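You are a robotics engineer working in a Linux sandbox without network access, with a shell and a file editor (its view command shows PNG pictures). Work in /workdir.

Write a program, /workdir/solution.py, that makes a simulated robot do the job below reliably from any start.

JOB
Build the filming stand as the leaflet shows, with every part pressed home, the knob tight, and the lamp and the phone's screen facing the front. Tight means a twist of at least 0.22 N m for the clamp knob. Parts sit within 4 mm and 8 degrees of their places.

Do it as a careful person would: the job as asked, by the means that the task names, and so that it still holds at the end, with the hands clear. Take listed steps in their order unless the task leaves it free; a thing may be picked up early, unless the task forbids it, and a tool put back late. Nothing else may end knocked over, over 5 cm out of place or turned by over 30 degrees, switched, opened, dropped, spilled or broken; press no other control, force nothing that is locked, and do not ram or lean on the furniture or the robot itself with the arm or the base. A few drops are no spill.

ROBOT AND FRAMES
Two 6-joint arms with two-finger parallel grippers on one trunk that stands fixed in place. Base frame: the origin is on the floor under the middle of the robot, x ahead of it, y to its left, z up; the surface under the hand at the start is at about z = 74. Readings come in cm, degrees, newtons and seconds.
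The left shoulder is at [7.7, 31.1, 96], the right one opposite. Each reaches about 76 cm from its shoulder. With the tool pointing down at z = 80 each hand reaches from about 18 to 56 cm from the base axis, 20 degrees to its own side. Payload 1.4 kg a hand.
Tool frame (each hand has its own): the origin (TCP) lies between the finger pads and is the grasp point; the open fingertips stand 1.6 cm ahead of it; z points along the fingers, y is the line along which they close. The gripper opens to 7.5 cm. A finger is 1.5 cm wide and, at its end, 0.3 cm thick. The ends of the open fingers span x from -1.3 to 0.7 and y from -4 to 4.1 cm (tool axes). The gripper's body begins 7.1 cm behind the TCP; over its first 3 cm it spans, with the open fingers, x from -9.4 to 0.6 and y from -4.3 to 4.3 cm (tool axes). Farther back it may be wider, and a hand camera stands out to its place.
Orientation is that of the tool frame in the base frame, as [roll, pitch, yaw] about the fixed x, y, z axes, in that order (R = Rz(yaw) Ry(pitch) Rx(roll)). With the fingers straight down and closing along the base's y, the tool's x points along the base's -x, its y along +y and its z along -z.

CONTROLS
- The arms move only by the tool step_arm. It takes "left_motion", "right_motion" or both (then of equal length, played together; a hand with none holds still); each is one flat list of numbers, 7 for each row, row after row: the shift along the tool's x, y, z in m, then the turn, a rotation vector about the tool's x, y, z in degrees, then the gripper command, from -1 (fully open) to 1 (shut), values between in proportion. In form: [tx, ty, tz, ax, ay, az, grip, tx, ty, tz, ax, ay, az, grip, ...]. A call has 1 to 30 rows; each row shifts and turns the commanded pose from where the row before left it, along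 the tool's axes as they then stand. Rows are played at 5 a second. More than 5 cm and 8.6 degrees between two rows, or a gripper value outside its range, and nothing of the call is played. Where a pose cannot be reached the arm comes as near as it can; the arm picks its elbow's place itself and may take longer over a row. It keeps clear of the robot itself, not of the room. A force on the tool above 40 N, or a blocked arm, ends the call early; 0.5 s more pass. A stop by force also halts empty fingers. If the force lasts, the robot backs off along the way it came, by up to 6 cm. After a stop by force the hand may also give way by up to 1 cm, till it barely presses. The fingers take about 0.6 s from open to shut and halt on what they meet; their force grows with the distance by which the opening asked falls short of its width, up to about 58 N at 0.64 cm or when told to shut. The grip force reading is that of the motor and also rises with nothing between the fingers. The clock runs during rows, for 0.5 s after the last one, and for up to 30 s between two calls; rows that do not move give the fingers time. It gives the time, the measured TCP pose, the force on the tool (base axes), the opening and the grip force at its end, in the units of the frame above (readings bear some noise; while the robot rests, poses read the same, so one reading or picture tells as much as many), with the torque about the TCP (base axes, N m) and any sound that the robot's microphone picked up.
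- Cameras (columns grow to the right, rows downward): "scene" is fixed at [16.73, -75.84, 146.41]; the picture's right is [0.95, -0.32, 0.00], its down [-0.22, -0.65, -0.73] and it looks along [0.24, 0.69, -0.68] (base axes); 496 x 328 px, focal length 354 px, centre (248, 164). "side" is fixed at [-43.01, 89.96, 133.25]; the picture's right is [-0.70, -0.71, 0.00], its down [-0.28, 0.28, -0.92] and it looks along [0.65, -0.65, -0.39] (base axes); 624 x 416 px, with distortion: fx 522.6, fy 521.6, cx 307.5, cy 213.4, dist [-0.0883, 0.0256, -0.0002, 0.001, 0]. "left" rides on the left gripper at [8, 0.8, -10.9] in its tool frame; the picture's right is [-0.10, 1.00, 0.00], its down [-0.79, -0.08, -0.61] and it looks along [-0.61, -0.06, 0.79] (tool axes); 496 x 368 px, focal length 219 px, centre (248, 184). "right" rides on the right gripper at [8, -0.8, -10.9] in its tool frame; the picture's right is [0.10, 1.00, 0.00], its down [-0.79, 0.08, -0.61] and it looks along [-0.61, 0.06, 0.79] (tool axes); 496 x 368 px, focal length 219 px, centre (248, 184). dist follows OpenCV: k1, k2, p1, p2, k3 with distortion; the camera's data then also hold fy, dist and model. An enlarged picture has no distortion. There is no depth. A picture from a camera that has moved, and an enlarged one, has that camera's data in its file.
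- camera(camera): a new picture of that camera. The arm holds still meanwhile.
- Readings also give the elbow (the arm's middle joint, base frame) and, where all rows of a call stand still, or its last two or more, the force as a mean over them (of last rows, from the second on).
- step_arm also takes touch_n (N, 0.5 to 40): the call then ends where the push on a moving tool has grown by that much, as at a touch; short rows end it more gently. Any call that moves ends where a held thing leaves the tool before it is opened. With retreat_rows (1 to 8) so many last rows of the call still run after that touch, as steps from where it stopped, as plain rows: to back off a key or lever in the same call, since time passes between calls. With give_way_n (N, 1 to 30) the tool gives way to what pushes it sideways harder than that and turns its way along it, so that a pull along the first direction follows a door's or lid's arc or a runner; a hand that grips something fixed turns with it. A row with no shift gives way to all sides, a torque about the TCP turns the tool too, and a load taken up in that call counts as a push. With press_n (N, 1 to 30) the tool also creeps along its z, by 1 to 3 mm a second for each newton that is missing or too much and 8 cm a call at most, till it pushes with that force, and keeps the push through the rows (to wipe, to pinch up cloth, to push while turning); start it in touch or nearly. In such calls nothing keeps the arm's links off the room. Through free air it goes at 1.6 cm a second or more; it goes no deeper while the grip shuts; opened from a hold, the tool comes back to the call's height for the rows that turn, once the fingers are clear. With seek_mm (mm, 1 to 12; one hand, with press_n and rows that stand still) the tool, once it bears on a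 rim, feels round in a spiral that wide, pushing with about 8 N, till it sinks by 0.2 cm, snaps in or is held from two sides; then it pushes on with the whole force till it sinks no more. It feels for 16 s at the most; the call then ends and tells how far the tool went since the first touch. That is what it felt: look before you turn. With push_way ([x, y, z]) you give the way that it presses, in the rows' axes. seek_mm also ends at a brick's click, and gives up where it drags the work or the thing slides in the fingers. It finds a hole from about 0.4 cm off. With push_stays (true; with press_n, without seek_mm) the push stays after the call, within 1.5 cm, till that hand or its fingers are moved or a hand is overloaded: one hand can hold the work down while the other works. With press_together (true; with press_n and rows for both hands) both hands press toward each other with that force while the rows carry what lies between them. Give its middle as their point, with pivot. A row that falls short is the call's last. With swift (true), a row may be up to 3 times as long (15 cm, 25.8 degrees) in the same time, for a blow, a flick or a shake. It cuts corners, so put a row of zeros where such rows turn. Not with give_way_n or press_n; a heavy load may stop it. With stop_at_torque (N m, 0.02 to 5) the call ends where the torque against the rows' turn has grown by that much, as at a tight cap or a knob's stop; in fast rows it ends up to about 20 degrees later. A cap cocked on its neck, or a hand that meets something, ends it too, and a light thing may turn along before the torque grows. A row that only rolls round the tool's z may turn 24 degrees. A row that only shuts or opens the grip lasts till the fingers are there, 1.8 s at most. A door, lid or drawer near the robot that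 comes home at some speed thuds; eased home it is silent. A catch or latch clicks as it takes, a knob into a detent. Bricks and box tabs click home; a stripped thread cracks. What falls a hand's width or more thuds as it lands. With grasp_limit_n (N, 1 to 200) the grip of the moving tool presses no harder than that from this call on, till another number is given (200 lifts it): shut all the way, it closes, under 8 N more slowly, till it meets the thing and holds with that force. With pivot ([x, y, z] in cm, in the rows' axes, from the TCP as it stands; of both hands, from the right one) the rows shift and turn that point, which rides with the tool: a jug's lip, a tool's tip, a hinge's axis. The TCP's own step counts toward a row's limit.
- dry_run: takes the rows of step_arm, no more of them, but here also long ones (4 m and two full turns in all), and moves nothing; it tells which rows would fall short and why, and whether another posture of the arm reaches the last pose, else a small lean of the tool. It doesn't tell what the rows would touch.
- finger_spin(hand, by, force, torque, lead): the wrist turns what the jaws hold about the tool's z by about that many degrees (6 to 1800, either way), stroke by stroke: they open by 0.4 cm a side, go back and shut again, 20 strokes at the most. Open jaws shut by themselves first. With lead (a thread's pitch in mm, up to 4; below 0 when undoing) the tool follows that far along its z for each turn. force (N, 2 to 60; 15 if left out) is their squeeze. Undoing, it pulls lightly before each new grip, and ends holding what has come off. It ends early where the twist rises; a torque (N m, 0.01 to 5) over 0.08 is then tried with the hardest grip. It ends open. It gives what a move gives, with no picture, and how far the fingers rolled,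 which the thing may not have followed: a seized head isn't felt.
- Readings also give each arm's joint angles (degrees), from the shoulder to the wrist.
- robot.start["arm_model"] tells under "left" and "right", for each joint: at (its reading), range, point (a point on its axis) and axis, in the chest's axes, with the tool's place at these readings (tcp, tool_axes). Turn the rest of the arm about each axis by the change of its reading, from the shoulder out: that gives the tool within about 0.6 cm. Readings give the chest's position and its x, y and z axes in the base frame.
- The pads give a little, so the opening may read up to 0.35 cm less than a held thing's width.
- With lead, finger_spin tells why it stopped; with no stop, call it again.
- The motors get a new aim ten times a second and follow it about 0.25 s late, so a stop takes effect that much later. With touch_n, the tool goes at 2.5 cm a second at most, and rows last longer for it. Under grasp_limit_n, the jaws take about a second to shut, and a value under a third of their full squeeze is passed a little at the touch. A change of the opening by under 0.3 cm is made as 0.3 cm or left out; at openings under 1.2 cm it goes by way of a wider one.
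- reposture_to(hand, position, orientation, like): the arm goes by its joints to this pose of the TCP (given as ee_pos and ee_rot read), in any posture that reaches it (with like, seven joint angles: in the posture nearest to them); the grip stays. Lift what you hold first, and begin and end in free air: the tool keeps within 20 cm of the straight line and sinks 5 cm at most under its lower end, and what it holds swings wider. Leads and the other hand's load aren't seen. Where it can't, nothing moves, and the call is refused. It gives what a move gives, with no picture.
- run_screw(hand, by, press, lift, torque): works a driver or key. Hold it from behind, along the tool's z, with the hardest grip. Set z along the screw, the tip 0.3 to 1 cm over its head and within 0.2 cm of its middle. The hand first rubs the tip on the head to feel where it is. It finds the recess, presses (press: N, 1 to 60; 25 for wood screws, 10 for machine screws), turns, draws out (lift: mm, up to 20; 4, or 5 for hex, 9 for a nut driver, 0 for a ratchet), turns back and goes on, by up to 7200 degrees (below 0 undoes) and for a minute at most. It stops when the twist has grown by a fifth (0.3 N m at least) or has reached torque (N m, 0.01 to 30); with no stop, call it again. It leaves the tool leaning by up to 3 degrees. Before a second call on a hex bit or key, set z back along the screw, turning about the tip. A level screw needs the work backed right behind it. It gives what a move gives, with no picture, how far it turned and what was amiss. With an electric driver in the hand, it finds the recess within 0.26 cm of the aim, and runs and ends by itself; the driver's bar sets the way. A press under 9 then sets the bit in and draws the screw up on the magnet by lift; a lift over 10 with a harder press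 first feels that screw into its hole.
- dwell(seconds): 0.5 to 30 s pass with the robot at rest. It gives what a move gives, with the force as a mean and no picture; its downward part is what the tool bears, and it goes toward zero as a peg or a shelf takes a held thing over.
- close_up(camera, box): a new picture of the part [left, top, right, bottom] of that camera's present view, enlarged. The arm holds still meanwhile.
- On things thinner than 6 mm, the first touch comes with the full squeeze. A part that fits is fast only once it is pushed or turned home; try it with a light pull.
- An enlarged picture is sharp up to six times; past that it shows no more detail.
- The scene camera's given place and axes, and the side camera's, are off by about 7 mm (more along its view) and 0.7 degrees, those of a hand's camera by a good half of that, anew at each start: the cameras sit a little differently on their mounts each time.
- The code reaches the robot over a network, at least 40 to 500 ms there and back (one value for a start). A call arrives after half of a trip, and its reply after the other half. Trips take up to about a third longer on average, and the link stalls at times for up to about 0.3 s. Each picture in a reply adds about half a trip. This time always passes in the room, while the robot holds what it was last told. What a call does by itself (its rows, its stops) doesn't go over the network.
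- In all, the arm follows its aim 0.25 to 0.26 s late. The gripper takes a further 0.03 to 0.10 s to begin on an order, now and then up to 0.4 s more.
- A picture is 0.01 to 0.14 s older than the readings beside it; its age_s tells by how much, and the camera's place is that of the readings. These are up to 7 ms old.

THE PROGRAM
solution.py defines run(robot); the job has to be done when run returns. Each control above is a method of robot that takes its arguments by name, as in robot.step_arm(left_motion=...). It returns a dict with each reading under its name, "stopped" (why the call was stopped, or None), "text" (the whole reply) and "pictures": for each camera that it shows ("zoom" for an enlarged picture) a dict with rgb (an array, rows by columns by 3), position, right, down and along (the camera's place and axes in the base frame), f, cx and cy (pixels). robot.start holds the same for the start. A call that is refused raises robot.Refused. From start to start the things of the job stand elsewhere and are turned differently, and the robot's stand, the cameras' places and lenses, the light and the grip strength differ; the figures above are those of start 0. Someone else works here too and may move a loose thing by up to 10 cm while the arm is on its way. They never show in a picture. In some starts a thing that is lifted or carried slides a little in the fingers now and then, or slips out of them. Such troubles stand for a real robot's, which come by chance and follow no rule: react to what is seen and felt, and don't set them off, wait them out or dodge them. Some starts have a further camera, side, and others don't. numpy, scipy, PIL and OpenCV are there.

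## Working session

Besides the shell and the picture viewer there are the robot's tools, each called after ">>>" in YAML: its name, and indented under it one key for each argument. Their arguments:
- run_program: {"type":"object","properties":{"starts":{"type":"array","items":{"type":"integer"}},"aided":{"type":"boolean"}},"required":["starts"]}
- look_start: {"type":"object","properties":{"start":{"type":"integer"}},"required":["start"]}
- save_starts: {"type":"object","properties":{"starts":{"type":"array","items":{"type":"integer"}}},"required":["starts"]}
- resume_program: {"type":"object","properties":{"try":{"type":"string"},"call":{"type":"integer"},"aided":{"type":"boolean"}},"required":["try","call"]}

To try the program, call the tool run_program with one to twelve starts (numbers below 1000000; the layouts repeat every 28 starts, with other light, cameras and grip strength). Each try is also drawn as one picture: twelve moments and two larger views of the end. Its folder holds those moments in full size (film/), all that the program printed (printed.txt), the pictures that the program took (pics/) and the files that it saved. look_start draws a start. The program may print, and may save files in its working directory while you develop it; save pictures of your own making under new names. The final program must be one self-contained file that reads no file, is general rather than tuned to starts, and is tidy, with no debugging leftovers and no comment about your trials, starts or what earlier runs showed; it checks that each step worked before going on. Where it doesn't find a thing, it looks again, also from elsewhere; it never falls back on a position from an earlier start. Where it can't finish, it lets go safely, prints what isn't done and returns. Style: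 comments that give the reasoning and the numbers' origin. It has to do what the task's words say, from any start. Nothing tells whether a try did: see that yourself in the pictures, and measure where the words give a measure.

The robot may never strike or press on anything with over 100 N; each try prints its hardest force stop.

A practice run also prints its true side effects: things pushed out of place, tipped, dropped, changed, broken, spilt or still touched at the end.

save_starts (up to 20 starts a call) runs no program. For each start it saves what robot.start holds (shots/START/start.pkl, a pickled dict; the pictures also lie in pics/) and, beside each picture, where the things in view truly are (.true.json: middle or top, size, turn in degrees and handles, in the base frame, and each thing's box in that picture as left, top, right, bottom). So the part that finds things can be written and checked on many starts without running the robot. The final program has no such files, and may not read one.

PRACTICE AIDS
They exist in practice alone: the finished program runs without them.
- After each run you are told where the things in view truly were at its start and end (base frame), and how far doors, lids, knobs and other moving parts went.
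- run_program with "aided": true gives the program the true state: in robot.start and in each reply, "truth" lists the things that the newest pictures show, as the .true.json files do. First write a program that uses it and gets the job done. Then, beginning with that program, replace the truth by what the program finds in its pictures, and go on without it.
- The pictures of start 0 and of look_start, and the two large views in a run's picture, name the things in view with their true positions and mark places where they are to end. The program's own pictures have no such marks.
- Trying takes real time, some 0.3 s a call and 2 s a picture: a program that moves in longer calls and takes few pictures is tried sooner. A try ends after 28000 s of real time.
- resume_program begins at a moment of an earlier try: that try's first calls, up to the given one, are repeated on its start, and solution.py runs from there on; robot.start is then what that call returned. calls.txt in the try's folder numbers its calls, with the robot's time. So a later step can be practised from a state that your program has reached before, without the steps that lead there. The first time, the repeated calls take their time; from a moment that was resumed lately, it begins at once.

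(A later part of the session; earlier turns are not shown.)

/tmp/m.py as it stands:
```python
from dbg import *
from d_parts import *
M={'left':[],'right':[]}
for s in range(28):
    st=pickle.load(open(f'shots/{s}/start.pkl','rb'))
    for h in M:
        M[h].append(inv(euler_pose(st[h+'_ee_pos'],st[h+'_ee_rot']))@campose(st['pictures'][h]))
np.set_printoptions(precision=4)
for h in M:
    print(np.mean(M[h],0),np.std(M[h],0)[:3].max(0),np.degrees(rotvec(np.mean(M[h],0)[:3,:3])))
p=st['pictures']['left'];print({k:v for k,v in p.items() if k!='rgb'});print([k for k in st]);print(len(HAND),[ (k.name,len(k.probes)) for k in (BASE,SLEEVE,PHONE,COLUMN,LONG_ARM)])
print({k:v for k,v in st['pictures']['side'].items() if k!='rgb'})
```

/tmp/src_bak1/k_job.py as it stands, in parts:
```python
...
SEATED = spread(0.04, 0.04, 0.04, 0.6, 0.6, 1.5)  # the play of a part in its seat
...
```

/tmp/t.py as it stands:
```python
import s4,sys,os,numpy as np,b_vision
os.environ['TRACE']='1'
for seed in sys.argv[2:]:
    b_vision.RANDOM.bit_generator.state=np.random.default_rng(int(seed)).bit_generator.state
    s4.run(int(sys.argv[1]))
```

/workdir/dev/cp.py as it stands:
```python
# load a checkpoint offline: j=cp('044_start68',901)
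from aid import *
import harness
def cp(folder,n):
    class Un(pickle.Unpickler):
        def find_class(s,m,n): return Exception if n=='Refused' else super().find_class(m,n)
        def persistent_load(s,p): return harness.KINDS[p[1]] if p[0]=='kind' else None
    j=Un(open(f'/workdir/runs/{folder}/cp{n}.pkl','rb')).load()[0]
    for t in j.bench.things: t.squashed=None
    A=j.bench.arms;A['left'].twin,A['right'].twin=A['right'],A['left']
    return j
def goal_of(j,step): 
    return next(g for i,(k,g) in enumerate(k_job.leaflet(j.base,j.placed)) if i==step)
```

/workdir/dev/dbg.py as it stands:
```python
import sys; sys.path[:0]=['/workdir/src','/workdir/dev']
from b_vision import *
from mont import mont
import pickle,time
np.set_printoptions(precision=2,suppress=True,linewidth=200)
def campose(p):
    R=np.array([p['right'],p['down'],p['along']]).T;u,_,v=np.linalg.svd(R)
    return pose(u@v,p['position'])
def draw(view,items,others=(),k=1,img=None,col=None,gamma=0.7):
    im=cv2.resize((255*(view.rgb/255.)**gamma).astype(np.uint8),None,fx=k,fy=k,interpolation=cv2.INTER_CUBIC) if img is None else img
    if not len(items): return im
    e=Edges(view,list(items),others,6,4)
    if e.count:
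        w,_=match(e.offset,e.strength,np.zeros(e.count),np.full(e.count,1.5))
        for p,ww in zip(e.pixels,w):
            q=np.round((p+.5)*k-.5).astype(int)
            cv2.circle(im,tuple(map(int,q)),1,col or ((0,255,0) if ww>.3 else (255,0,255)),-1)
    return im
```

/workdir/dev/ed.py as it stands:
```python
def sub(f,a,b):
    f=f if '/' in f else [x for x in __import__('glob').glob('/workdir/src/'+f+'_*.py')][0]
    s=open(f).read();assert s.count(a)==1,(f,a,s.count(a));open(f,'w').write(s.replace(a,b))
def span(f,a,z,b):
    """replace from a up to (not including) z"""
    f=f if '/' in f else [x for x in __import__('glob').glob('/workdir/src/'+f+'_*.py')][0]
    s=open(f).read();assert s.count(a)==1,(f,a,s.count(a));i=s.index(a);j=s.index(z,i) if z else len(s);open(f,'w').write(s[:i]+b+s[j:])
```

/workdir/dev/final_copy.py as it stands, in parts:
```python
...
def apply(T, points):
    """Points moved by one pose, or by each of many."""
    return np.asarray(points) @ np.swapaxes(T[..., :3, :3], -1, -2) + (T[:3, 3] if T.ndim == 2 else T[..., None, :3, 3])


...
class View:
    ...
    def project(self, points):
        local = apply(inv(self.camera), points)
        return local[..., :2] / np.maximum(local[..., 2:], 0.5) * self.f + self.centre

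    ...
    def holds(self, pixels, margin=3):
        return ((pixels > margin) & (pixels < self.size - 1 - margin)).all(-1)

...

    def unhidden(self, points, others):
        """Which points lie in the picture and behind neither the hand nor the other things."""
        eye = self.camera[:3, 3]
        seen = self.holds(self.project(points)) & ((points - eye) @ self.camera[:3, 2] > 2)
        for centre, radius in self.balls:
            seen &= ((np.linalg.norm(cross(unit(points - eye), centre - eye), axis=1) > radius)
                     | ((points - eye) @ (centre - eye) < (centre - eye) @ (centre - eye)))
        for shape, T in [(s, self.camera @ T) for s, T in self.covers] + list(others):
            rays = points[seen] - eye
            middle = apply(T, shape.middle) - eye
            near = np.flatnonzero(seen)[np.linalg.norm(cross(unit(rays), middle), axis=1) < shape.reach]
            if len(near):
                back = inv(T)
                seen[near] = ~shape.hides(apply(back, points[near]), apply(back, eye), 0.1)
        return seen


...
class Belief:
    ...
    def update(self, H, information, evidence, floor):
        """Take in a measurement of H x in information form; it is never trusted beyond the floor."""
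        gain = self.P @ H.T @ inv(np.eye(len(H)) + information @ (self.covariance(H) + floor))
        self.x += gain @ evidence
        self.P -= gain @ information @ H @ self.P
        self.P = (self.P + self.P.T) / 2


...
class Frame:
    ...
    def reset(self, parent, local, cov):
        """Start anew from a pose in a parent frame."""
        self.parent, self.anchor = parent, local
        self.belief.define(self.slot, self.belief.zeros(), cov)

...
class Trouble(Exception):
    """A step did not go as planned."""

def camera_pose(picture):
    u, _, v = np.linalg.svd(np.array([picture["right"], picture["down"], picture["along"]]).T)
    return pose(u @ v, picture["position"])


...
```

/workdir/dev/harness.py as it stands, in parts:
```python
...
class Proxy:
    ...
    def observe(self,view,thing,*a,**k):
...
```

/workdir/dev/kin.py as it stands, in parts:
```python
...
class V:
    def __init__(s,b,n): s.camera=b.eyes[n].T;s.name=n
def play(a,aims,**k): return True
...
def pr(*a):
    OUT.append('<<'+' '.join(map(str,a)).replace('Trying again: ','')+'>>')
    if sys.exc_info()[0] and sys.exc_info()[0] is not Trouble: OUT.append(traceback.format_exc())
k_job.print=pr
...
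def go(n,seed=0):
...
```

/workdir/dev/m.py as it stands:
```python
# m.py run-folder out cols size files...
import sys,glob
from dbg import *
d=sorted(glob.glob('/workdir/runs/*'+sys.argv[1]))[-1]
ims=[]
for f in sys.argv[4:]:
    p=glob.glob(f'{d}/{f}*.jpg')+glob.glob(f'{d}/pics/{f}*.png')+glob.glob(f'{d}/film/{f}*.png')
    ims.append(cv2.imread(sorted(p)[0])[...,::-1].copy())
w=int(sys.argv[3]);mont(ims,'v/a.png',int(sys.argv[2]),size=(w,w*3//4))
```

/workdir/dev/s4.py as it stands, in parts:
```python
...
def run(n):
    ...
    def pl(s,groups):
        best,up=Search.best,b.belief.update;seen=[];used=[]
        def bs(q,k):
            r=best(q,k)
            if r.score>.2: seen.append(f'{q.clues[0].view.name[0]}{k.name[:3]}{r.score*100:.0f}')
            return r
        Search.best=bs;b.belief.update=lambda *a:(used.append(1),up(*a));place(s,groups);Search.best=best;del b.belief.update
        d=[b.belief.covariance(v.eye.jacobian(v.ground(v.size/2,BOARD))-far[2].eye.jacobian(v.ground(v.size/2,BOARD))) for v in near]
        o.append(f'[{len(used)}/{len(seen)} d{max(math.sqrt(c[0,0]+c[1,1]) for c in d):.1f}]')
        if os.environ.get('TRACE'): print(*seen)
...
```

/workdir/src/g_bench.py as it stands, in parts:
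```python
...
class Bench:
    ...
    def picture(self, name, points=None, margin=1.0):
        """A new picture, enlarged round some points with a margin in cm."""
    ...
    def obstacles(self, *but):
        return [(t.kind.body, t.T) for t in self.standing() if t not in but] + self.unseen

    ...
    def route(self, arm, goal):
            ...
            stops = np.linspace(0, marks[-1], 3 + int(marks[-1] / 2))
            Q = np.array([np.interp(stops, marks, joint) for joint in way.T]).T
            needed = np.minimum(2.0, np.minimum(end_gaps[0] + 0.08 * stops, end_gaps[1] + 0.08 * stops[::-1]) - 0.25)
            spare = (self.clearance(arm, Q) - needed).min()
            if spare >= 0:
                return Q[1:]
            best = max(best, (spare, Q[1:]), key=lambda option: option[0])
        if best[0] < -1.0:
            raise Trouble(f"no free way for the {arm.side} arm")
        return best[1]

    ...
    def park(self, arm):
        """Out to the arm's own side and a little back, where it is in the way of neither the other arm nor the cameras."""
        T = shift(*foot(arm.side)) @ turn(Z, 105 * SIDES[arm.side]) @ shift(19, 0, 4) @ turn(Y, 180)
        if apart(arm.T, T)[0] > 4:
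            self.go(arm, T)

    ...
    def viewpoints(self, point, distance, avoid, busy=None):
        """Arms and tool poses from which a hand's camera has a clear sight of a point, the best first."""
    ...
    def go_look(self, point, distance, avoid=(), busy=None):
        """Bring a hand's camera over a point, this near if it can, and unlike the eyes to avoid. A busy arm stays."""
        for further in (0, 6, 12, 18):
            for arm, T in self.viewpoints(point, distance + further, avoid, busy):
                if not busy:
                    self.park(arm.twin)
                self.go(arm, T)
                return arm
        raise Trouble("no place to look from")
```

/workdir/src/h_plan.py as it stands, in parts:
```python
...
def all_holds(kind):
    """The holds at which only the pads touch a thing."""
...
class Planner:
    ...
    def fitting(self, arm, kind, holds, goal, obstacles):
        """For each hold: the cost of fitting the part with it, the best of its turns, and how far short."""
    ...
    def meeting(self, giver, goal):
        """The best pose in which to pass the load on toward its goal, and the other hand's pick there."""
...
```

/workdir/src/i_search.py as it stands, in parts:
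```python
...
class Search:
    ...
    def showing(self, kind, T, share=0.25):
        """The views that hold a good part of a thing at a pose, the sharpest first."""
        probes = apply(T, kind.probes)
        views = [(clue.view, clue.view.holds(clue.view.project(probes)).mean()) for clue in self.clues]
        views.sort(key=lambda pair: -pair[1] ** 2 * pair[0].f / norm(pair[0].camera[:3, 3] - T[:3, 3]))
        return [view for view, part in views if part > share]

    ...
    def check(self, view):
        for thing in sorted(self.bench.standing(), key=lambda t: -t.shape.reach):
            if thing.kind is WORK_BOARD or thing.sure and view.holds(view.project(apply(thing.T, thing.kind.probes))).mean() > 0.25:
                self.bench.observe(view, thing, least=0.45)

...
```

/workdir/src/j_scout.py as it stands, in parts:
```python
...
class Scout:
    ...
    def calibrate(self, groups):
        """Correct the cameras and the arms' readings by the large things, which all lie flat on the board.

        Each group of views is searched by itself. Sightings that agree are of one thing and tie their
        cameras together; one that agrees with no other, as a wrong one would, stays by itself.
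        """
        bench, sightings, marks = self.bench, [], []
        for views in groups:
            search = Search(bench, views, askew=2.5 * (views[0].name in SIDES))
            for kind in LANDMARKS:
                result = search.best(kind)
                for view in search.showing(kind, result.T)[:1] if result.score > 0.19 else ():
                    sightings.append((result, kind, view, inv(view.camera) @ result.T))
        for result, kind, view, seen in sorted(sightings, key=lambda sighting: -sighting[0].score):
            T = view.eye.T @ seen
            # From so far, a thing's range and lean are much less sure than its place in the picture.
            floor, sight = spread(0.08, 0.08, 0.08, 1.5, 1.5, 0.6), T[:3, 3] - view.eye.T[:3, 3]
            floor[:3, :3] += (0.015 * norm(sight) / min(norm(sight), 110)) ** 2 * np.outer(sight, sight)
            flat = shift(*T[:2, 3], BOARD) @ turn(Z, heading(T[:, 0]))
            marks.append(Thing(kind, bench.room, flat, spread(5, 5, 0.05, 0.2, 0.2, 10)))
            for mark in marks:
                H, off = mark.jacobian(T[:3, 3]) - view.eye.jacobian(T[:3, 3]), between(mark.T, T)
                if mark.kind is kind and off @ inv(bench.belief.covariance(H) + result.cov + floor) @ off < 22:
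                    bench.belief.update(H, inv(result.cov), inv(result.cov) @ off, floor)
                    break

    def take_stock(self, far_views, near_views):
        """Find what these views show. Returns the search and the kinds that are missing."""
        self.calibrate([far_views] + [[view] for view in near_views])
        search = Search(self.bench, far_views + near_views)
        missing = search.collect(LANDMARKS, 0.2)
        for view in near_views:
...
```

```bash
cd /workdir; pkill -f kin.py; sed -i "s/s.camera=b.eyes\[n\].T;s.name=n/s.camera=b.eyes[n].T;s.name=n;s.eye=b.eyes[n]/; s/OUT.append(traceback.format_exc())/OUT.append(traceback.format_exc()[-200:]);raise SystemExit(' '.join(OUT))/" dev/kin.py
cat > /tmp/e5.py <<'E'
from ed import *
sub('j','''                    bench.belief.update(H, inv(result.cov), inv(result.cov) @ off, floor)
                    break
''','''                    bench.belief.update(H, inv(result.cov), inv(result.cov) @ off, floor)
                    mark.sure |= result.score > 0.3
                    break
        # A view that has shown nothing by itself may do so now that it is known what to look for, and where.
        for (view,), mark in itertools.product(groups[1:], marks):
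            if mark.sure and all(view is not sighting[2] for sighting in sightings) and view.share(mark.kind, mark.T) > 0.4:
                bench.observe(view, mark, least=0.6)
''')
sub('i','''        probes = apply(T, kind.probes)
        views = [(clue.view, clue.view.holds(clue.view.project(probes)).mean()) for clue in self.clues]
''','''        views = [(clue.view, clue.view.share(kind, T)) for clue in self.clues]
''')
sub('i','''thing.sure and view.holds(view.project(apply(thing.T, thing.kind.probes))).mean() > 0.25''','''thing.sure and view.share(thing.kind, thing.T) > 0.25''')
sub('b','''    def unhidden(self, points, others):''','''    def share(self, kind, T):
        """How much of a thing at a pose lies within the picture."""
        return self.holds(self.project(apply(T, kind.probes))).mean()

    def unhidden(self, points, others):''')
E
./py /tmp/e5.py; sed -i "s/b.belief.update=lambda \*a:(used.append(1),up(\*a));place(s,groups);/ob=b.observe;b.observe=lambda v,m,**k:seen.append(f'+{v.name[0]}{m.name[:3]}{ob(v,m,**k).support*100:.0f}');b.belief.update=lambda *a:(used.append(1),up(*a));place(s,groups);del b.observe;/" dev/s4.py
(./py /tmp/t.py 209 2 7 8 2>&1 | cut -c1-300 > /tmp/o3 &) ; cat > /tmp/t2.py <<'E'
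from cp import *
from k_job import *
j=cp('057_start208',881);b=j.bench;P=j.planner;g=goal_of(j,12);a=b.arms['right'];ph=a.load
H=all_holds(PHONE);f=P.fitting(a,PHONE,H,g,b.obstacles())[0]+H.costs
for i in np.argsort(f)[:40:5]:
    ph.reset(a,inv(H.poses[i]),SEATED);T,p=P.meeting(a,g);print(apply(H.poses[i],PAD*Z).round(1),H.poses[i][:3,2].round(1),round(f[i],1),p and round(p.cost,1))
E
./py /tmp/t2.py; sleep 80; cat /tmp/o3
```

```text
[0.  0.  5.4] [-0.5 -0.  -0.9] 1.4 None
[0.  0.  5.4] [-0.6 -0.  -0.8] 2.2 8.9
[2.  0.  5.4] [-0.6 -0.  -0.8] 2.9 8.0
[4.  0.  5.4] [-0.3 -0.  -0.9] 3.7 9.0
[4.  0.  5.4] [-0.7 -0.  -0.7] 5.3 10.2
[-4.   0.   5.4] [-0.7 -0.  -0.7] 7.4 None
[2.5 0.5 3.6] [ 0.2 -1.  -0. ] inf None
[2.5 0.5 3.6] [ 0.9 -0.4 -0. ] inf 8.5
```

```bash
cd /workdir; sleep 15; cat /tmp/o3; TRACE=1 ./s4 200 201 202 203 204 205 206 207 208 68 2>&1 | grep -o "^[0-9].*\|+[lr][a-z]*[0-9]*" | tr '\n' ' ' | sed 's/ \(20[0-9]\|68\) /\n\1 /g' | cut -c1-330
```

```text
spar59 spho59 sbas47 slon30 smed26 ssho46 lmed23 lmed28 lbas32 lbas25 lsho26 lpho36 lbas24 lpho36 lbas26 +rpar86 +rpar86
209 31s off [-0.6 -0.1] [16/17 d0.3] doubt 8
spar59 spho59 sbas47 slon30 smed26 ssho46 lmed23 llon21 lmed28 lbas32 lbas25 lsho26 lpho36 lbas29 lpho36 lbas26 rpar28 +rpar86
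209 29s off [-0.6 -0.1] [16/18 d0.4] sleeve 0.32c 0.7cm tilt 9/0 BAD; doubt 9
spar59 spho59 sbas47 smed25 ssho46 lmed23 lmed28 lbas32 lbas25 lsho26 lpho36 lbas25 lpho36 lbas26 rpar28 +rpar86
209 28s off [-0.5 -0.1] [16/16 d0.4] doubt 8
200 30s off [-0.4  0. ] [16/17 d0.3] column 38c 1.4cm tilt 1/0 BAD; shutter 35c 0.1cm tilt 9/0 BAD; doubt 4
201 29s off [-0.2 -0.4] [14/16 d0.4] short a 28c 0.3cm tilt 7/0 BAD; cradle 27 1.1cm tilt 98/73 BAD; doubt 8
202 28s off [ 0.2 -0.1] [14/15 d0.4] doubt 8
203 29s off [0.5 0. ] [17/18 d0.3] doubt 11
204 26s off [-0.1 -0.1] [17/15 d0.4] microph 18c 0.4cm tilt 94/85 BAD; doubt 6 +rpar77
205 30s off [ 0.6 -0.1] [17/17 d0.4] cradle 35c 0.4cm tilt 95/103 BAD; doubt 9 +rpar73
206 25s off [-0.3 -0. ] [18/17 d0.4] doubt 9
207 29s off [-0.2  0.1] [17/17 d0.4] cradle 42 0.2cm tilt 85/72 BAD; NO leaflet doubt 8 +rpar78 +rpho72
208 28s off [-0.9  0.1] [13/13 d0.6] shutter 48c 0.2cm tilt 7/0 BAD; doubt 7
68 36s off [-0.4  0.1] [17/15 d0.6] shutter 20c 1.1cm tilt 10/0 BAD; NO microphone doubt 10 
```

```bash
cd /workdir; cat > /tmp/e6.py <<'E'
from ed import *
span('g','        for further in (0, 6, 12, 18):',None,'''        for further in (0, 6, 12, 18):
            for arm, T in itertools.islice(self.viewpoints(point, distance + further, avoid, busy), 0, 9, 8):
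                if not busy:
                    self.park(arm.twin)
                try:
                    self.go(arm, T)
                    return arm
                except NoWay:
                    continue
        raise Trouble("no place to look from")
''')
sub('g','''raise Trouble(f"no free way for the {arm.side} arm")''','''raise NoWay(f"no free way for the {arm.side} arm")''')
sub('f','''def camera_pose(picture):''','''class NoWay(Trouble):
    """An arm cannot get somewhere, and has not set out."""


def camera_pose(picture):''')
E
./py /tmp/e6.py; sed -i "s/sys.exc_info()\[0\] is not Trouble/not issubclass(sys.exc_info()[0],Trouble)/" dev/aid.py dev/kin.py; (./py dev/kin.py 7 11 13 14 15 > /tmp/kin1 2>&1 &) ; ./py dev/kin.py 16 17 18 19 4 > /tmp/kin2 2>&1; sleep 20; cut -c1-330 /tmp/kin1 /tmp/kin2 | head -14
```

```text
7 L put L |shut R put R |colu R L |slee L |shor L put L |slee L |long L |slee L |medi R |clam L stroke41 |crad R* L |lamp R L |micr R put R L |phon R |wind R L 39s
11 L put L put L put R |shut R |colu R L |slee L |shor L |slee R |long L |slee L |medi L* |clam R stroke40 |crad R L |lamp R L |micr R L |phon R |wind R L 36s
13 L |shut R |colu R L |slee L |shor L |slee L |long L |slee L |medi L |clam L stroke40 |crad R L |lamp R put R L |micr R L L |phon R |wind R L 24s
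14 L put L put R |shut R |colu R* L |slee L |shor L |slee L |long L |slee L |medi L |clam L stroke35 |crad R |lamp R L |micr R* L |phon R |wind R L 33s
16 L put L L L |shut R |colu R L |slee L |shor L |slee L |long L put L |slee L |medi L |clam L stroke40 |crad R |lamp R |micr R L |phon R |wind R L 23s
17 R put L L L |shut R |colu R L |slee L |shor L |slee L |long L put L |slee L |medi L |clam L stroke40 |crad R |lamp R L |micr R* L L |phon R |wind R*8 L 32s
18 L |shut L |colu R |slee L |shor L |slee L |long L |slee L |medi L |clam L stroke40 |crad R L |lamp R put R L |micr R L |phon R |wind R L 18s
19 L put L put L put L L |shut R |colu R L |slee L |shor L |slee L |long L |slee L |medi L |clam L stroke40 |crad R L |lamp R L R |micr R L |phon R |wind R L 24s
4 L put L put L L L |shut R |colu R L |slee L |shor L |slee L |long L |slee L |medi L |clam L stroke40 |crad R |lamp R* L |micr R* put R L |phon R |wind R L 36s
```

```bash
cd /workdir; rm -rf /tmp/src_bak5; cp -r src /tmp/src_bak5; cat solution.py
```

```text
import sys; sys.path[:0]=['/workdir/dev','/workdir/src']
import aid
def run(robot): aid.main(robot)
```

>>> run_program:
  starts: [210,211,212,213,214,215]

```text
start 210: the program ran to its end; ended at 1815 s after 1063 calls; force stops 0; side effects: none; picture: runs/059_start210/film.png
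truly, at the start (base frame, cm): stand base middle [45.3, -2.7, 76.3], turned -90.0 degrees; spacer sleeve middle [58.5, 30.9, 75.5], turned -112.0 degrees; short stand arm middle [31.3, 3.9, 75.6], turned 13.0 degrees; spacer sleeve middle [30.8, 33.6, 75.5], turned -128.0 degrees; long stand arm middle [46.0, 37.9, 75.6], turned 118.0 degrees; spacer sleeve middle [51.0, 11.5, 75.5], turned -143.0 degrees; medium stand arm middle [34.8, 21.9, 75.6], turned -28.0 degrees; phone middle [51.3, -18.7, 78.6], turned -180.0 degrees; shutter remote middle [63.0, -47.8, 74.8], turned 11.0 degrees; square column middle [63.0, -12.1, 75.9], turned 15.0 degrees; clamp knob middle [36.3, -19.5, 75.6], turned -34.0 degrees; microphone middle [55.9, -3.5, 75.7], turned 45.0 degrees; foam windscreen middle [29.1, -9.9, 76.1], turned -41.0 degrees; video lamp middle [50.4, -46.9, 75.4], turned 114.0 degrees; phone cradle middle [51.3, -22.5, 77.1], turned 0.0 degrees; parts block middle [50.3, -35.7, 75.7], turned -90.0 degrees
truly, at the end (base frame, cm): stand base middle [36.2, 13.3, 76.3], turned -87.0 degrees; spacer sleeve middle [38.7, 13.4, 86.9], turned -88.0 degrees; short stand arm middle [38.5, 16.9, 81.2], turned -88.0 degrees; spacer sleeve middle [38.7, 13.4, 83.1], turned -178.0 degrees; long stand arm middle [38.9, 7.9, 85.0], turned -87.0 degrees; spacer sleeve middle [38.7, 13.4, 79.3], turned 92.0 degrees; medium stand arm middle [34.9, 13.3, 88.8], turned -88.0 degrees; phone middle [30.7, 13.1, 93.8], turned -88.0 degrees; shutter remote middle [33.0, 6.4, 76.7], turned 93.0 degrees; square column middle [38.7, 13.4, 83.6], turned -177.0 degrees; clamp knob middle [38.7, 13.4, 90.8], turned -9.0 degrees; microphone middle [38.4, 20.9, 83.9], turned -178.0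 degrees; foam windscreen middle [38.4, 20.9, 86.1], turned -16.0 degrees; video lamp middle [39.2, 1.9, 88.0], turned -87.0 degrees; phone cradle middle [30.7, 13.2, 90.1], turned 92.0 degrees
Trying again: the medium arm is not where it was.
Trying again: the column is not where it was.
Trying again: the column is not where it was.
Trying again: the windscreen does not sit in the hand as it should.
The stand is built and checked.

start 211: the program ran to its end; ended at 2068 s after 1109 calls; force stops 0; side effects: none; picture: runs/059_start211/film.png
truly, at the start (base frame, cm): stand base middle [47.3, 4.3, 76.3], turned 1.0 degrees; spacer sleeve middle [34.9, 15.9, 75.5], turned -92.0 degrees; short stand arm middle [55.8, 33.4, 75.6], turned -38.0 degrees; spacer sleeve middle [29.1, 31.2, 75.5], turned 126.0 degrees; long stand arm middle [45.1, 37.2, 75.6], turned -80.0 degrees; spacer sleeve middle [42.0, 20.6, 75.5], turned 22.0 degrees; medium stand arm middle [33.2, 43.7, 75.5], turned 85.0 degrees; phone middle [52.0, -15.0, 78.6], turned 180.0 degrees; shutter remote middle [36.8, -36.2, 75.4], turned -153.0 degrees; square column middle [65.7, -23.6, 75.5], turned 14.0 degrees; clamp knob middle [35.0, -16.0, 75.6], turned 0.0 degrees; microphone middle [30.9, 1.3, 75.7], turned -6.0 degrees; foam windscreen middle [29.4, -6.4, 76.1], turned 169.0 degrees; video lamp middle [51.0, -35.0, 78.7], turned -90.0 degrees; phone cradle middle [40.8, -7.5, 75.5], turned 19.0 degrees; parts block middle [51.0, -32.0, 75.7], turned -90.0 degrees
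truly, at the end (base frame, cm): stand base middle [36.0, 14.7, 76.3], turned -91.0 degrees; spacer sleeve middle [38.5, 14.7, 86.9], turned -91.0 degrees; short stand arm middle [38.5, 18.1, 81.2], turned -90.0 degrees; spacer sleeve middle [38.5, 14.6, 79.3], turned -91.0 degrees; long stand arm middle [38.5, 9.1, 85.0], turned -90.0 degrees; spacer sleeve middle [38.6, 14.6, 83.1], turned 0.0 degrees; medium stand arm middle [34.8, 14.7, 88.8], turned -91.0 degrees; phone middle [30.5, 14.7, 93.7], turned -90.0 degrees; shutter remote middle [32.6, 7.8, 76.7], turned -91.0 degrees; square column middle [38.5, 14.7, 83.6], turned 180.0 degrees; clamp knob middle [38.5, 14.7, 90.8], turned 18.0 degrees; microphone middle [38.5, 22.1, 83.9], turned 0.0 degrees; foam windscreen middle [38.5, 22.1, 86.1], turned 135.0 degrees; video lamp middle [38.5, 3.1, 88.0], turned -90.0 degrees; phone cradle middle [30.5, 14.8, 90.1], turned 90.0 degrees
Trying again: no way to carry the windscreen.
Trying again: no way to carry the windscreen.
The stand is built and checked.

start 212: the program ran to its end; ended at 4087 s after 2439 calls; force stops 0; side effects: none; picture: runs/059_start212/film.png
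truly, at the start (base frame, cm): stand base middle [53.0, 4.8, 76.3], turned 93.0 degrees; spacer sleeve middle [42.1, 25.7, 75.5], turned 93.0 degrees; short stand arm middle [58.9, 24.9, 75.6], turned 30.0 degrees; spacer sleeve middle [33.0, 44.0, 75.5], turned -174.0 degrees; long stand arm middle [58.7, 39.4, 75.6], turned 178.0 degrees; spacer sleeve middle [47.4, 41.0, 75.5], turned -174.0 degrees; medium stand arm middle [34.0, 15.2, 75.6], turned 160.0 degrees; phone middle [51.1, -9.9, 78.6], turned 180.0 degrees; shutter remote middle [41.9, -41.3, 74.8], turned 29.0 degrees; square column middle [31.0, -33.6, 75.8], turned -113.0 degrees; clamp knob middle [37.9, -10.8, 75.6], turned 63.0 degrees; microphone middle [25.7, -22.5, 75.1], turned -170.0 degrees; foam windscreen middle [47.1, -39.7, 75.5], turned 15.0 degrees; video lamp middle [50.0, -29.9, 78.7], turned -90.0 degrees; phone cradle middle [51.1, -13.7, 77.1], turned 0.0 degrees; phone block middle [51.1, -11.9, 75.7], turned -90.0 degrees
truly, at the end (base frame, cm): stand base middle [33.5, 12.1, 76.3], turned -91.0 degrees; spacer sleeve middle [36.0, 12.0, 79.3], turned 89.0 degrees; short stand arm middle [36.0, 15.5, 81.2], turned -91.0 degrees; spacer sleeve middle [36.0, 12.0, 86.9], turned -1.0 degrees; long stand arm middle [35.9, 6.5, 85.0], turned -91.0 degrees; spacer sleeve middle [36.0, 12.0, 83.1], turned -1.0 degrees; medium stand arm middle [32.2, 12.1, 88.8], turned -92.0 degrees; phone middle [28.0, 12.3, 93.8], turned -90.0 degrees; shutter remote middle [29.9, 5.4, 76.7], turned 88.0 degrees; square column middle [36.0, 12.0, 83.6], turned -91.0 degrees; clamp knob middle [36.0, 12.0, 90.8], turned -64.0 degrees; microphone middle [36.1, 19.5, 83.9], turned -91.0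 degrees; foam windscreen middle [36.1, 19.5, 86.1], turned 84.0 degrees; video lamp middle [35.8, 0.5, 88.0], turned -92.0 degrees; phone cradle middle [28.0, 12.3, 90.1], turned 90.0 degrees
Trying again: the medium arm is not where it was.
Trying again: the lamp does not go in.
Trying again: the lamp does not go in.
Trying again: the lamp does not go in.
Trying again: the lamp does not go in.
Trying again: the lamp does not go in.
Trying again: the lamp does not go in.
Trying again: the lamp is not in its seat.
The stand is built and checked.

start 213: the program ran to its end; ended at 2090 s after 1183 calls; force stops 0; side effects: none; picture: runs/059_start213/film.png
truly, at the start (base frame, cm): stand base middle [53.2, 11.4, 76.3], turned 126.0 degrees; spacer sleeve middle [46.0, 49.2, 75.5], turned -77.0 degrees; short stand arm middle [54.9, 42.8, 75.6], turned 91.0 degrees; spacer sleeve middle [37.3, 29.6, 75.5], turned 38.0 degrees; long stand arm middle [65.5, 40.5, 75.6], turned 160.0 degrees; spacer sleeve middle [38.3, 43.8, 75.5], turned -41.0 degrees; medium stand arm middle [48.3, 32.8, 75.6], turned -13.0 degrees; phone middle [55.6, -8.3, 78.6], turned 179.0 degrees; shutter remote middle [34.4, 0.9, 75.4], turned -115.0 degrees; square column middle [32.8, -27.9, 75.9], turned 89.0 degrees; clamp knob middle [39.5, -6.7, 75.6], turned -90.0 degrees; microphone middle [67.0, -30.1, 75.5], turned -47.0 degrees; foam windscreen middle [71.5, -6.8, 75.5], turned -123.0 degrees; video lamp middle [54.2, -37.6, 75.3], turned 155.0 degrees; phone cradle middle [55.5, -12.1, 77.1], turned -1.0 degrees; phone block middle [55.5, -10.3, 75.7], turned -91.0 degrees
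truly, at the end (base frame, cm): stand base middle [38.6, 14.1, 76.3], turned -95.0 degrees; spacer sleeve middle [41.1, 13.9, 86.9], turned 174.0 degrees; short stand arm middle [41.4, 17.3, 81.2], turned -95.0 degrees; spacer sleeve middle [41.1, 13.8, 79.3], turned 85.0 degrees; long stand arm middle [40.5, 8.4, 85.0], turned -95.0 degrees; spacer sleeve middle [41.1, 13.8, 83.1], turned 85.0 degrees; medium stand arm middle [37.4, 14.3, 88.8], turned -97.0 degrees; phone middle [33.2, 14.7, 93.8], turned -97.0 degrees; shutter remote middle [34.6, 7.7, 76.7], turned -95.0 degrees; square column middle [41.1, 13.9, 83.6], turned -95.0 degrees; clamp knob middle [41.1, 13.9, 90.8], turned 123.0 degrees; microphone middle [41.8, 21.3, 83.9], turned -95.0 degrees; foam windscreen middle [41.8, 21.3, 86.1], turned 18.0 degrees; video lamp middle [39.9, 2.4, 88.0], turned -95.0 degrees; phone cradle middle [33.1, 14.8, 90.1], turned 83.0 degrees
Trying again: the windscreen does not go home.
The stand is built and checked.

start 214: the program ran to its end; ended at 1672 s after 964 calls; force stops 0; side effects: none; picture: runs/059_start214/film.png
truly, at the start (base frame, cm): stand base middle [46.1, 2.2, 76.3], turned -92.0 degrees; spacer sleeve middle [39.0, 38.0, 75.5], turned 158.0 degrees; short stand arm middle [52.4, 41.0, 75.6], turned 170.0 degrees; spacer sleeve middle [41.9, 29.1, 75.5], turned 50.0 degrees; long stand arm middle [58.8, 24.6, 75.6], turned 103.0 degrees; spacer sleeve middle [32.4, 44.0, 75.5], turned 42.0 degrees; medium stand arm middle [60.5, 7.4, 75.6], turned -58.0 degrees; phone middle [51.5, -14.0, 78.6], turned 178.0 degrees; shutter remote middle [29.9, 1.4, 75.4], turned -103.0 degrees; square column middle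 [55.5, -38.2, 82.4], turned 153.0 degrees; clamp knob middle [38.6, -14.4, 75.6], turned -30.0 degrees; microphone middle [63.9, -32.5, 75.4], turned -2.0 degrees; foam windscreen middle [33.1, -36.0, 76.1], turned -175.0 degrees; video lamp middle [47.6, -40.1, 75.6], turned 57.0 degrees; phone cradle middle [52.1, -21.4, 75.5], turned -6.0 degrees; phone block middle [51.5, -16.0, 75.7], turned -92.0 degrees
truly, at the end (base frame, cm): stand base middle [34.7, 11.5, 76.3], turned -89.0 degrees; spacer sleeve middle [37.2, 11.5, 83.1], turned 90.0 degrees; short stand arm middle [37.2, 15.0, 81.2], turned -90.0 degrees; spacer sleeve middle [37.2, 11.6, 79.3], turned 0.0 degrees; long stand arm middle [37.2, 6.0, 85.0], turned -90.0 degrees; spacer sleeve middle [37.2, 11.6, 86.9], turned -90.0 degrees; medium stand arm middle [33.5, 11.6, 88.8], turned -90.0 degrees; phone middle [29.2, 11.6, 93.8], turned -89.0 degrees; shutter remote middle [31.3, 4.8, 76.7], turned -89.0 degrees; square column middle [37.2, 11.6, 83.6], turned -89.0 degrees; clamp knob middle [37.2, 11.6, 90.8], turned 29.0 degrees; microphone middle [37.2, 19.0, 83.9], turned -89.0 degrees; foam windscreen middle [37.2, 19.0, 86.1], turned -148.0 degrees; video lamp middle [37.3, 0.0, 88.0], turned -89.0 degrees; phone cradle middle [29.2, 11.6, 90.1], turned 91.0 degrees
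The stand is built and checked.

start 215: the program ran to its end; ended at 2159 s after 1111 calls; force stops 0; side effects: none; picture: runs/059_start215/film.png
truly, at the start (base frame, cm): stand base middle [28.6, -8.3, 76.3], turned -177.0 degrees; spacer sleeve middle [38.7, 7.7, 75.5], turned 104.0 degrees; short stand arm middle [25.3, 5.7, 75.6], turned 64.0 degrees; spacer sleeve middle [24.1, 14.5, 75.5], turned -88.0 degrees; long stand arm middle [43.4, 30.3, 75.6], turned -164.0 degrees; spacer sleeve middle [28.2, 27.9, 75.5], turned 39.0 degrees; medium stand arm middle [32.9, 18.6, 75.6], turned 168.0 degrees; phone middle [41.3, -21.5, 78.6], turned -180.0 degrees; shutter remote middle [21.4, -37.0, 75.4], turned -62.0 degrees; square column middle [36.1, -30.6, 75.9], turned 174.0 degrees; clamp knob middle [24.8, -20.9, 75.6], turned -156.0 degrees; microphone middle [46.7, -13.9, 75.7], turned 47.0 degrees; foam windscreen middle [21.3, -29.6, 76.1], turned 69.0 degrees; video lamp middle [43.0, -52.0, 75.1], turned -157.0 degrees; phone cradle middle [52.7, -32.6, 75.5], turned -87.0 degrees; phone block middle [41.3, -23.5, 75.7], turned -90.0 degrees
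truly, at the end (base frame, cm): stand base middle [37.5, 13.8, 76.3], turned -86.0 degrees; spacer sleeve middle [40.1, 14.0, 86.9], turned 93.0 degrees; short stand arm middle [39.8, 17.4, 81.2], turned -87.0 degrees; spacer sleeve middle [40.0, 13.9, 79.3], turned 93.0 degrees; long stand arm middle [40.4, 8.4, 85.0], turned -86.0 degrees; spacer sleeve middle [40.0, 13.9, 83.1], turned 94.0 degrees; medium stand arm middle [36.3, 13.8, 88.8], turned -87.0 degrees; phone middle [32.1, 13.5, 93.8], turned -86.0 degrees; shutter remote middle [34.7, 6.7, 76.7], turned -86.0 degrees; square column middle [40.0, 13.9, 83.6], turned -86.0 degrees; clamp knob middle [40.0, 13.9, 90.8], turned -133.0 degrees; microphone middle [39.6, 21.4, 83.9], turned -177.0 degrees; foam windscreen middle [39.6, 21.4, 86.1], turned 20.0 degrees; video lamp middle [40.7, 2.4, 88.0], turned -87.0 degrees; phone cradle middle [32.1, 13.6, 90.1], turned 94.0 degrees
Trying again: the right arm was stopped on its way.
The stand is built and checked.
```

```bash
cd /workdir; ./l3 059_ | cut -c1-1100; for s in 210 211 212 213 214 215; do grep " twist " runs/059_start$s/log.txt | awk '{printf "%s%s ", $5, ($6=="True"?"!":"")} END{print $8,$10}'; done
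```

```text
059_start210: |base@53 L <<62 the medium arm is not where it was.>> |base@65 L PUT L PUT R L |remote@153 R t1 |column@186 R L <<214 the column is not where it was.>> |column@215 L <<219 the column is not where it was.>> |afresh@220 PUT R L t3 |sleeve@306 L t1 |shor@344 L t1 |sleeve@377 L t1 |long@414 L t1 |sleeve@457 L t1 |medi@495 L t1 |knob@531 L t1 h0.75 |cradle@683 R t2 |lamp@736 R PUT R L t2 h0.35 |microp@820 R L t2 |phone@889 R t1 |windsc@940 R L <<976 the windscreen does not sit in the hand as it should.>> |windsc@977 R L t1 |over@1047 WRONG []  <<1060 The stand is built and checked.>> t=1800
059_start211: |base@74 L PUT L PUT L L |remote@159 R t1 |column@194 R L t1 |sleeve@285 L t1 |shor@321 L t1 |sleeve@358 L t3 |long@401 L t1 |sleeve@442 L t2 |medi@480 L PUT L t2 |knob@537 L t6 h0.79 |cradle@742 R L t1 |lamp@805 R t1 |microp@848 R L t2 |phone@916 R t1 |windsc@973 L <<1016 no way to carry the windscreen.>> |windsc@1017 <<1033 no way to carry the windscreen.>> |afresh@1034 PUT L t1 L |over@1095 WRONG []  <<1107 The stand is built and checked.>> t=2058
059_start212: |base@68 L <<78 the medium arm is not where it was.>> |base@81 L PUT L L L |remote@167 R t6 |column@231 R L t1 |sleeve@291 L t2 |shor@341 L t1 |sleeve@378 L t1 |long@410 L PUT L t2 |sleeve@479 L t5 |medi@539 L t2 |knob@575 L t1 h0.77 |cradle@740 R t1 h0.23 |lamp@786 R t1 |microp@837 R L t2 |phone@896 R t1 |windsc@959 R PUT R L t1 |over@1070 WRONG [10]  |lamp@1083 L PUT L R t26 <<1297 the lamp does not go in.>> |lamp@1301 t26 <<1466 the lamp does not go in.>> |afresh@1468 t26 <<1619 the lamp does not go in.>> |lamp@1621 t26 <<1778 the lamp does not go in.>> |afresh@1780 t26 <<1938 the lamp does not go in.>> |lamp@1942 t26 <<2104 the lamp does not go in.>> |afresh@2106 t16 nosnap <<2236 the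 lamp is not in its seat.>> |lamp@2237 R PUT R L t7 nosnap L nosnap L nosnap L nosnap |over@2425 WRONG []  <<2437 The stand is built and checked.>> t=4076
059_start213: |base@61 L L |remote@116 L t1 |column@156 R L t2 |sleeve@225 L t2 |shor@269 L t1 |sleeve@310 L t1 |long@344 L PUT L t1 |sleeve@421 L t1 |medi@457 L t1 |knob@489 L t1 h0.83 |cradle@674 R t1 nosnap L |lamp@742 R L t1 |microp@812 R L t1 L |phone@894 R t1 |windsc@954 R PUT R L t1 h2.51 L nosnap h2.81 L nosnap h2.37 L nosnap h2.17 <<1124 the windscreen does not go home.>> |windsc@1127 h2.22 L nosnap L |over@1169 WRONG []  <<1181 The stand is built and checked.>> t=2080
059_start214: |base@64 L PUT L |remote@102 L t1 |column@135 R t1 |sleeve@180 L t1 |shor@219 L t1 |sleeve@255 L t1 |long@291 L t1 |sleeve@339 L t2 |medi@385 L t1 |knob@424 L t5 h0.79 |cradle@630 R L t1 |lamp@696 R PUT R L t1 h0.31 |microp@775 R L t1 |phone@832 R t1 |windsc@880 R L t1 |over@948 WRONG []  <<961 The stand is built and checked.>> t=1657
059_start215: |base@63 L PUT R PUT L PUT R L |remote@184 R t1 |column@219 R L t2 |sleeve@278 L t1 |shor@315 R L t1 |sleeve@383 L t2 |long@423 L t1 |sleeve@472 L t1 |medi@501 L t1 |knob@535 L t3 h0.81 |cradle@721 R L t2 |lamp@802 R L t1 nosnap h0.37 R h0.32 |microp@897 R L t1 |phone@957 R t1 |windsc@1006 R <<1012 the right arm was stopped on its way.>> |windsc@1013 R PUT R L t2 |over@1094 WRONG []  <<1108 The stand is built and checked.>> t=2143
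234 234 234 234 234 234 234 234 234 102! 0! 6.13 0.08
240 240 240 240 240 240 12! 42 240 240 204! 0! 6.05 0.10
240 240 240 240 240 42! 42 240 240 240 180! 0! 6.07 0.07
234 234 234 234 234 234 234 6! 42 234 234 36! 0! 6.08 0.15
234 234 234 234 234 234 234 234 234 102! 0! 6.13 0.07
228 228 228 228 228 228 228 228 228 150! 0! 6.12 0.04
```

```bash
cd /workdir; sed -n '/STEP lamp/,/SAYS/p' runs/059_start212/log.txt | sed -n '1,/SAYS/p' | grep "lamp\|long arm\|GRASP\|width\|in hand\|direct\|FIT\|tap\|sink" | sed 's/  */ /g; s/\[ /[/g; s/ \]/]/g; s/\([[ -]\)0\./\1./g' | cut -c1-130 | head -64
```

```text
[786 t=1588 cpu=121] STEP lamp 
 o203 [788] lamp sup .79 n 122 d [-.16 -.08 .13 -.1 .19 .14] 
 adopt lamp .28 [50.6 -29.5 78.9] tilt 0 1 views
 o204 [790] lamp sup .75 n 157 d [-.17 -.09 -.06 .44 .06 .24] 
 adopt lamp .27 clear [50.6 -29.6 78.9] tilt 0 2 views
[791 t=1598 cpu=123] GRASP lamp right cost 1.2 slant 5 at [50.6 -29.6 78.9] grip [.06 . 5.3]
 o206 [794] lamp sup .81 n 102 d [.03 -.09 -.08 .19 -.34 -.08] 
 width 1.95 want 2.0 off [.09 -. -.11 -.37 .38 .13]
 o207 [806] lamp sup .78 n 75 d [-.16 .04 -.05 .1 1.9 -.29] 
 in hand [.06 -.13 -.06 1.86 .49 .18]
 direct .6
 o208 [809] lamp sup .73 n 78 d [-.13 .05 -.01 .59 1.02 .31] 
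[809 t=1632 cpu=123] FIT right cost .6 slant 7 short .0
 o209 [810] long arm sup .43 n 43 d [-.03 .08 -.07 -.08 -.03 -.25] 
 o209 [810] clamp knob sup .73 n 17 d [.01 .04 -.03 .05 -.02 -.01] 
 o209 [810] lamp sup .71 n 78 d [-.01 .02 -.01 -.12 -.02 .02] 
 o210 [813] long arm sup .53 n 53 d [-.06 .11 -.11 -.01 .06 -.5] 
 o210 [813] clamp knob sup .96 n 14 d [.02 .01 -.01 .04 .02 -.02] 
 o210 [813] lamp sup .71 n 78 d [-.01 -.01 .01 -.03 .11 -.03] 
 o211 [818] long arm sup .14 n 240 d [.2 .53 -.22 .15 .1 -.22] 
 o211 [818] clamp knob sup .31 n 10 d [-.05 -.12 -. .01 -.09 -.03] 
 o211 [818] lamp sup .08 n 192 d [-. -.01 .01 .12 .01 -.08] 
 o212 [819] long arm sup .72 n 130 d [-.03 -.07 -.09 .09 -.01 -.38] 
 o212 [819] clamp knob sup .71 n 102 d [.03 .44 .46 .03 -.05 -.03] 
 o212 [819] lamp sup .65 n 54 d [.05 .26 .28 .25 -.11 .31] 
 o213 [820] long arm sup .83 n 54 d [.01 .1 -.09 -.04 .26 -.13] 
 o213 [820] clamp knob sup .00 n 0 d [. . . . . .] 
 o213 [820] lamp sup .68 n 127 d [-.01 -.01 .03 .04 -.08 .22] 
 tap[821] aim [. -.] hover [-.04 -.02] land [-.11 -.03] h -.75 rot [. .6 -.1]
 [826 t=1653 cpu=125] sink off [-.23 -.07 .46 -.03 .07 .09] h .46
 o214 [836] long arm sup .61 n 54 d [.03 -.02 .09 -.15 .11 -.16] 
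 o214 [836] clamp knob sup .97 n 10 d [.01 -.01 -.01 .03 .01 .01] 
 o215 [837] lamp sup .70 n 111 d [-.05 .03 .28 -1.21 .17 -.03] 
[839 t=1672 cpu=127] GRASP microphone right cost 5.7 slant 1 at [26.1 -22.4 75.5] grip [-.7 -. 2.24]
 width 2.12 want 2.2 off [-.04 -.03 .06 -.11 -.02 .1]
 in hand [-.08 .02 .22 -.08 .72 -.33]
 direct inf
[855 t=1701 cpu=129] GRASP microphone left cost 4.7 slant 45 at [43.7 3. 96.6] grip [. . 5.8]
 width 1.45 want 1.6 off [-.05 .01 -.05 -.28 .35 -.26]
 in hand [-.15 -. -.07 -.25 -.18 .33]
 direct .3
[871 t=1736 cpu=130] FIT left cost .3 slant 1 short .0
 o224 [872] long arm sup .00 n 0 d [. . . . . .] 
 o224 [872] clamp knob sup .72 n 66 d [.01 -. -.03 .04 .03 .09] 
 o224 [872] lamp sup .00 n 0 d [. . . . . .] 
 o225 [875] long arm sup .00 n 0 d [. . . . . .] 
 o225 [875] clamp knob sup .84 n 112 d [.04 .01 -.01 -.03 .11 .2] 
 o225 [875] lamp sup .00 n 0 d [. . . . . .] 
 o226 [877] long arm sup .15 n 226 d [-.01 -.04 .02 .01 -.01 -.01] 
 o226 [877] clamp knob sup .08 n 66 d [.06 .13 -.04 -. .05 -.] 
 o226 [877] lamp sup .06 n 233 d [.02 .07 -.03 .07 -.03 -.08] 
 o227 [878] long arm sup .00 n 0 d [. . . . . .] 
 o227 [878] clamp knob sup .00 n 0 d [. . . . . .] 
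 o227 [878] lamp sup .00 n 0 d [. . . . . .] 
 o228 [879] long arm sup .00 n 0 d [. . . . . .] 
 o228 [879] clamp knob sup .85 n 36 d [.02 .01 .01 -.01 .04 .14] 
 o228 [879] lamp sup .00 n 0 d [. . . . . .] 
 tap[882] aim [-.01 -.] hover [.02 .01] land [-.19 .05] h -.10 rot [-.1 .3 .2]
 tap[884] aim [.09 -.05] hover [.1 -.01] land [.04 .02] h -.73 rot [-.2 .1 .2]
 [885 t=1753 cpu=132] sink off [.06 .02 .15 -.18 .11 .18] h .15
 o229 [895] long arm sup .00 n 0 d [. . . . . .] 
 o229 [895] clamp knob sup .90 n 40 d [.02 .02 -.02 -.04 .06 .19] 
 o229 [895] lamp sup .00 n 0 d [. . . . . .] 
[911 t=1817 cpu=134] GRASP phone right cost 2.3 slant 25 at [51.5 -9.6 78.7] grip [.3 . 6.03]
```

```bash
cd /workdir; sed -n '/STEP over/,/SAYS/p' runs/059_start212/log.txt | sed -n '1,/SAYS/p' | grep " lamp \|WRONG\|GRASP\|in hand\|direct\|FIT\|tap\|PUT" | sed 's/  */ /g; s/\[ /[/g; s/ \]/]/g; s/\([[ -]\)0\./\1./g' | cut -c1-120 | head -42; ./py dev/m.py 059_start212 4 400 o203 o204 o206 o207 o209 o212 o213 o215
```

```text
 o271 [1073] lamp sup .62 n 62 d [.03 -.01 .08 -.24 .58 .01] 
 o272 [1077] lamp sup .55 n 62 d [.01 -.11 -.06 .3 .08 .06] 
 o273 [1082] lamp sup .47 n 46 d [-. .01 .03 -.2 .01 -.05] 
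 o274 [1083] lamp sup .68 n 108 d [-.13 .02 .18 -1.54 3.01 .79] 
 o275 [1083] lamp sup .52 n 124 d [-.02 -.24 -.05 .84 -.02 -.09] 
 o276 [1083] lamp sup .49 n 112 d [.04 -.02 .33 -.06 -.94 .06] 
[1083 t=2129 cpu=158] WRONG [10] {'shutt': np.float64(0.02), 'colum': np.float64(0.11), 'sleev': np.float64(-.08), 'shor
[1083 t=2129 cpu=158] STEP lamp 
[1083 t=2129 cpu=159] GRASP lamp left cost 13.8 slant 14 at [34.8 .7 87.9] grip [.18 . 5.28]
 o277 [1088] lamp sup .84 n 143 d [.16 -.05 .1 -.61 -1.66 -.62] 
 o278 [1094] lamp sup .71 n 318 d [.06 -.05 .19 -1.05 -1.19 -.08] 
 in hand [-.16 .05 -.21 -1.2 -.7 .37]
 direct inf
[1095 t=2164 cpu=160] PUT [33.44 55.96 74.53]
 o279 [1103] lamp sup .57 n 176 d [.34 -.83 -.1 -.98 -.28 -.32] 
 o280 [1105] lamp sup .18 n 167 d [.01 .01 -.13 -.08 .08 -.32] 
 adopt lamp .36 clear [36.4 53.7 75.3] tilt 91 1 views
[1105 t=2187 cpu=161] GRASP lamp left cost 5.2 slant 1 at [36.4 53.7 75.3] grip [. -.7 3.2]
 o281 [1107] lamp sup .82 n 475 d [.11 .03 .08 .91 .38 .04] 
 o282 [1114] lamp sup .78 n 439 d [.02 .05 .06 .21 .09 -.17] 
 in hand [.09 -.03 -.02 -.01 -.36 .16]
 direct inf
 o283 [1116] lamp sup .80 n 439 d [-.01 .03 .02 .27 .08 .11] 
[1116 t=2210 cpu=162] GRASP lamp right cost 4.2 slant 56 at [44.3 -9.3 88.8] grip [.12 . 5.29]
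 o284 [1118] lamp sup .71 n 118 d [-.17 -.09 .18 -.47 -.17 .04] 
 o285 [1120] lamp sup .75 n 102 d [-.02 -.11 -.01 -.39 .28 -.2] 
 o286 [1132] lamp sup .76 n 80 d [.06 -.04 . -.44 .21 -.23] 
 in hand [-.13 -.02 -.01 .52 -.23 -.1]
 direct .5
 o287 [1134] lamp sup .79 n 78 d [-.01 .03 -.05 -.22 . -.04] 
[1134 t=2248 cpu=162] FIT right cost .5 slant 12 short .0
 o288 [1135] lamp sup .65 n 83 d [. .03 -.03 -.08 .01 -.1] 
 o289 [1139] lamp sup .72 n 84 d [-.02 .01 -.01 -.01 .15 .02] 
 o290 [1145] lamp sup .08 n 184 d [.06 . .02 -.02 .03 .01] 
 o291 [1146] lamp sup .75 n 72 d [.17 -.08 -.04 -.01 -.09 -.28] 
 o292 [1147] lamp sup .75 n 130 d [-.02 -.02 .01 .01 -.03 .16] 
 tap[1150] aim [.01 .02] hover [-.01 -.02] land [-.04 .01] h .17 rot [.3 .1 -.]
 tap[1153] aim [.05 .06] hover [.02 .01] land [.04 -.02] h .27 rot [.3 -.1 .2]
 tap[1157] aim [-.01 .12] hover [-.05 .03] land [-.02 -.03] h .17 rot [.3 -.1 -.4]
 tap[1159] aim [-.01 .16] hover [-.01 .09] land [-.08 .07] h .22 rot [.5 -. -.2]
 o293 [1162] lamp sup .71 n 85 d [-.02 -. .01 .01 .14 -.01] 
 o294 [1165] lamp sup .59 n 123 d [-.24 .08 -.32 -.07 .68 -1.61] 
```

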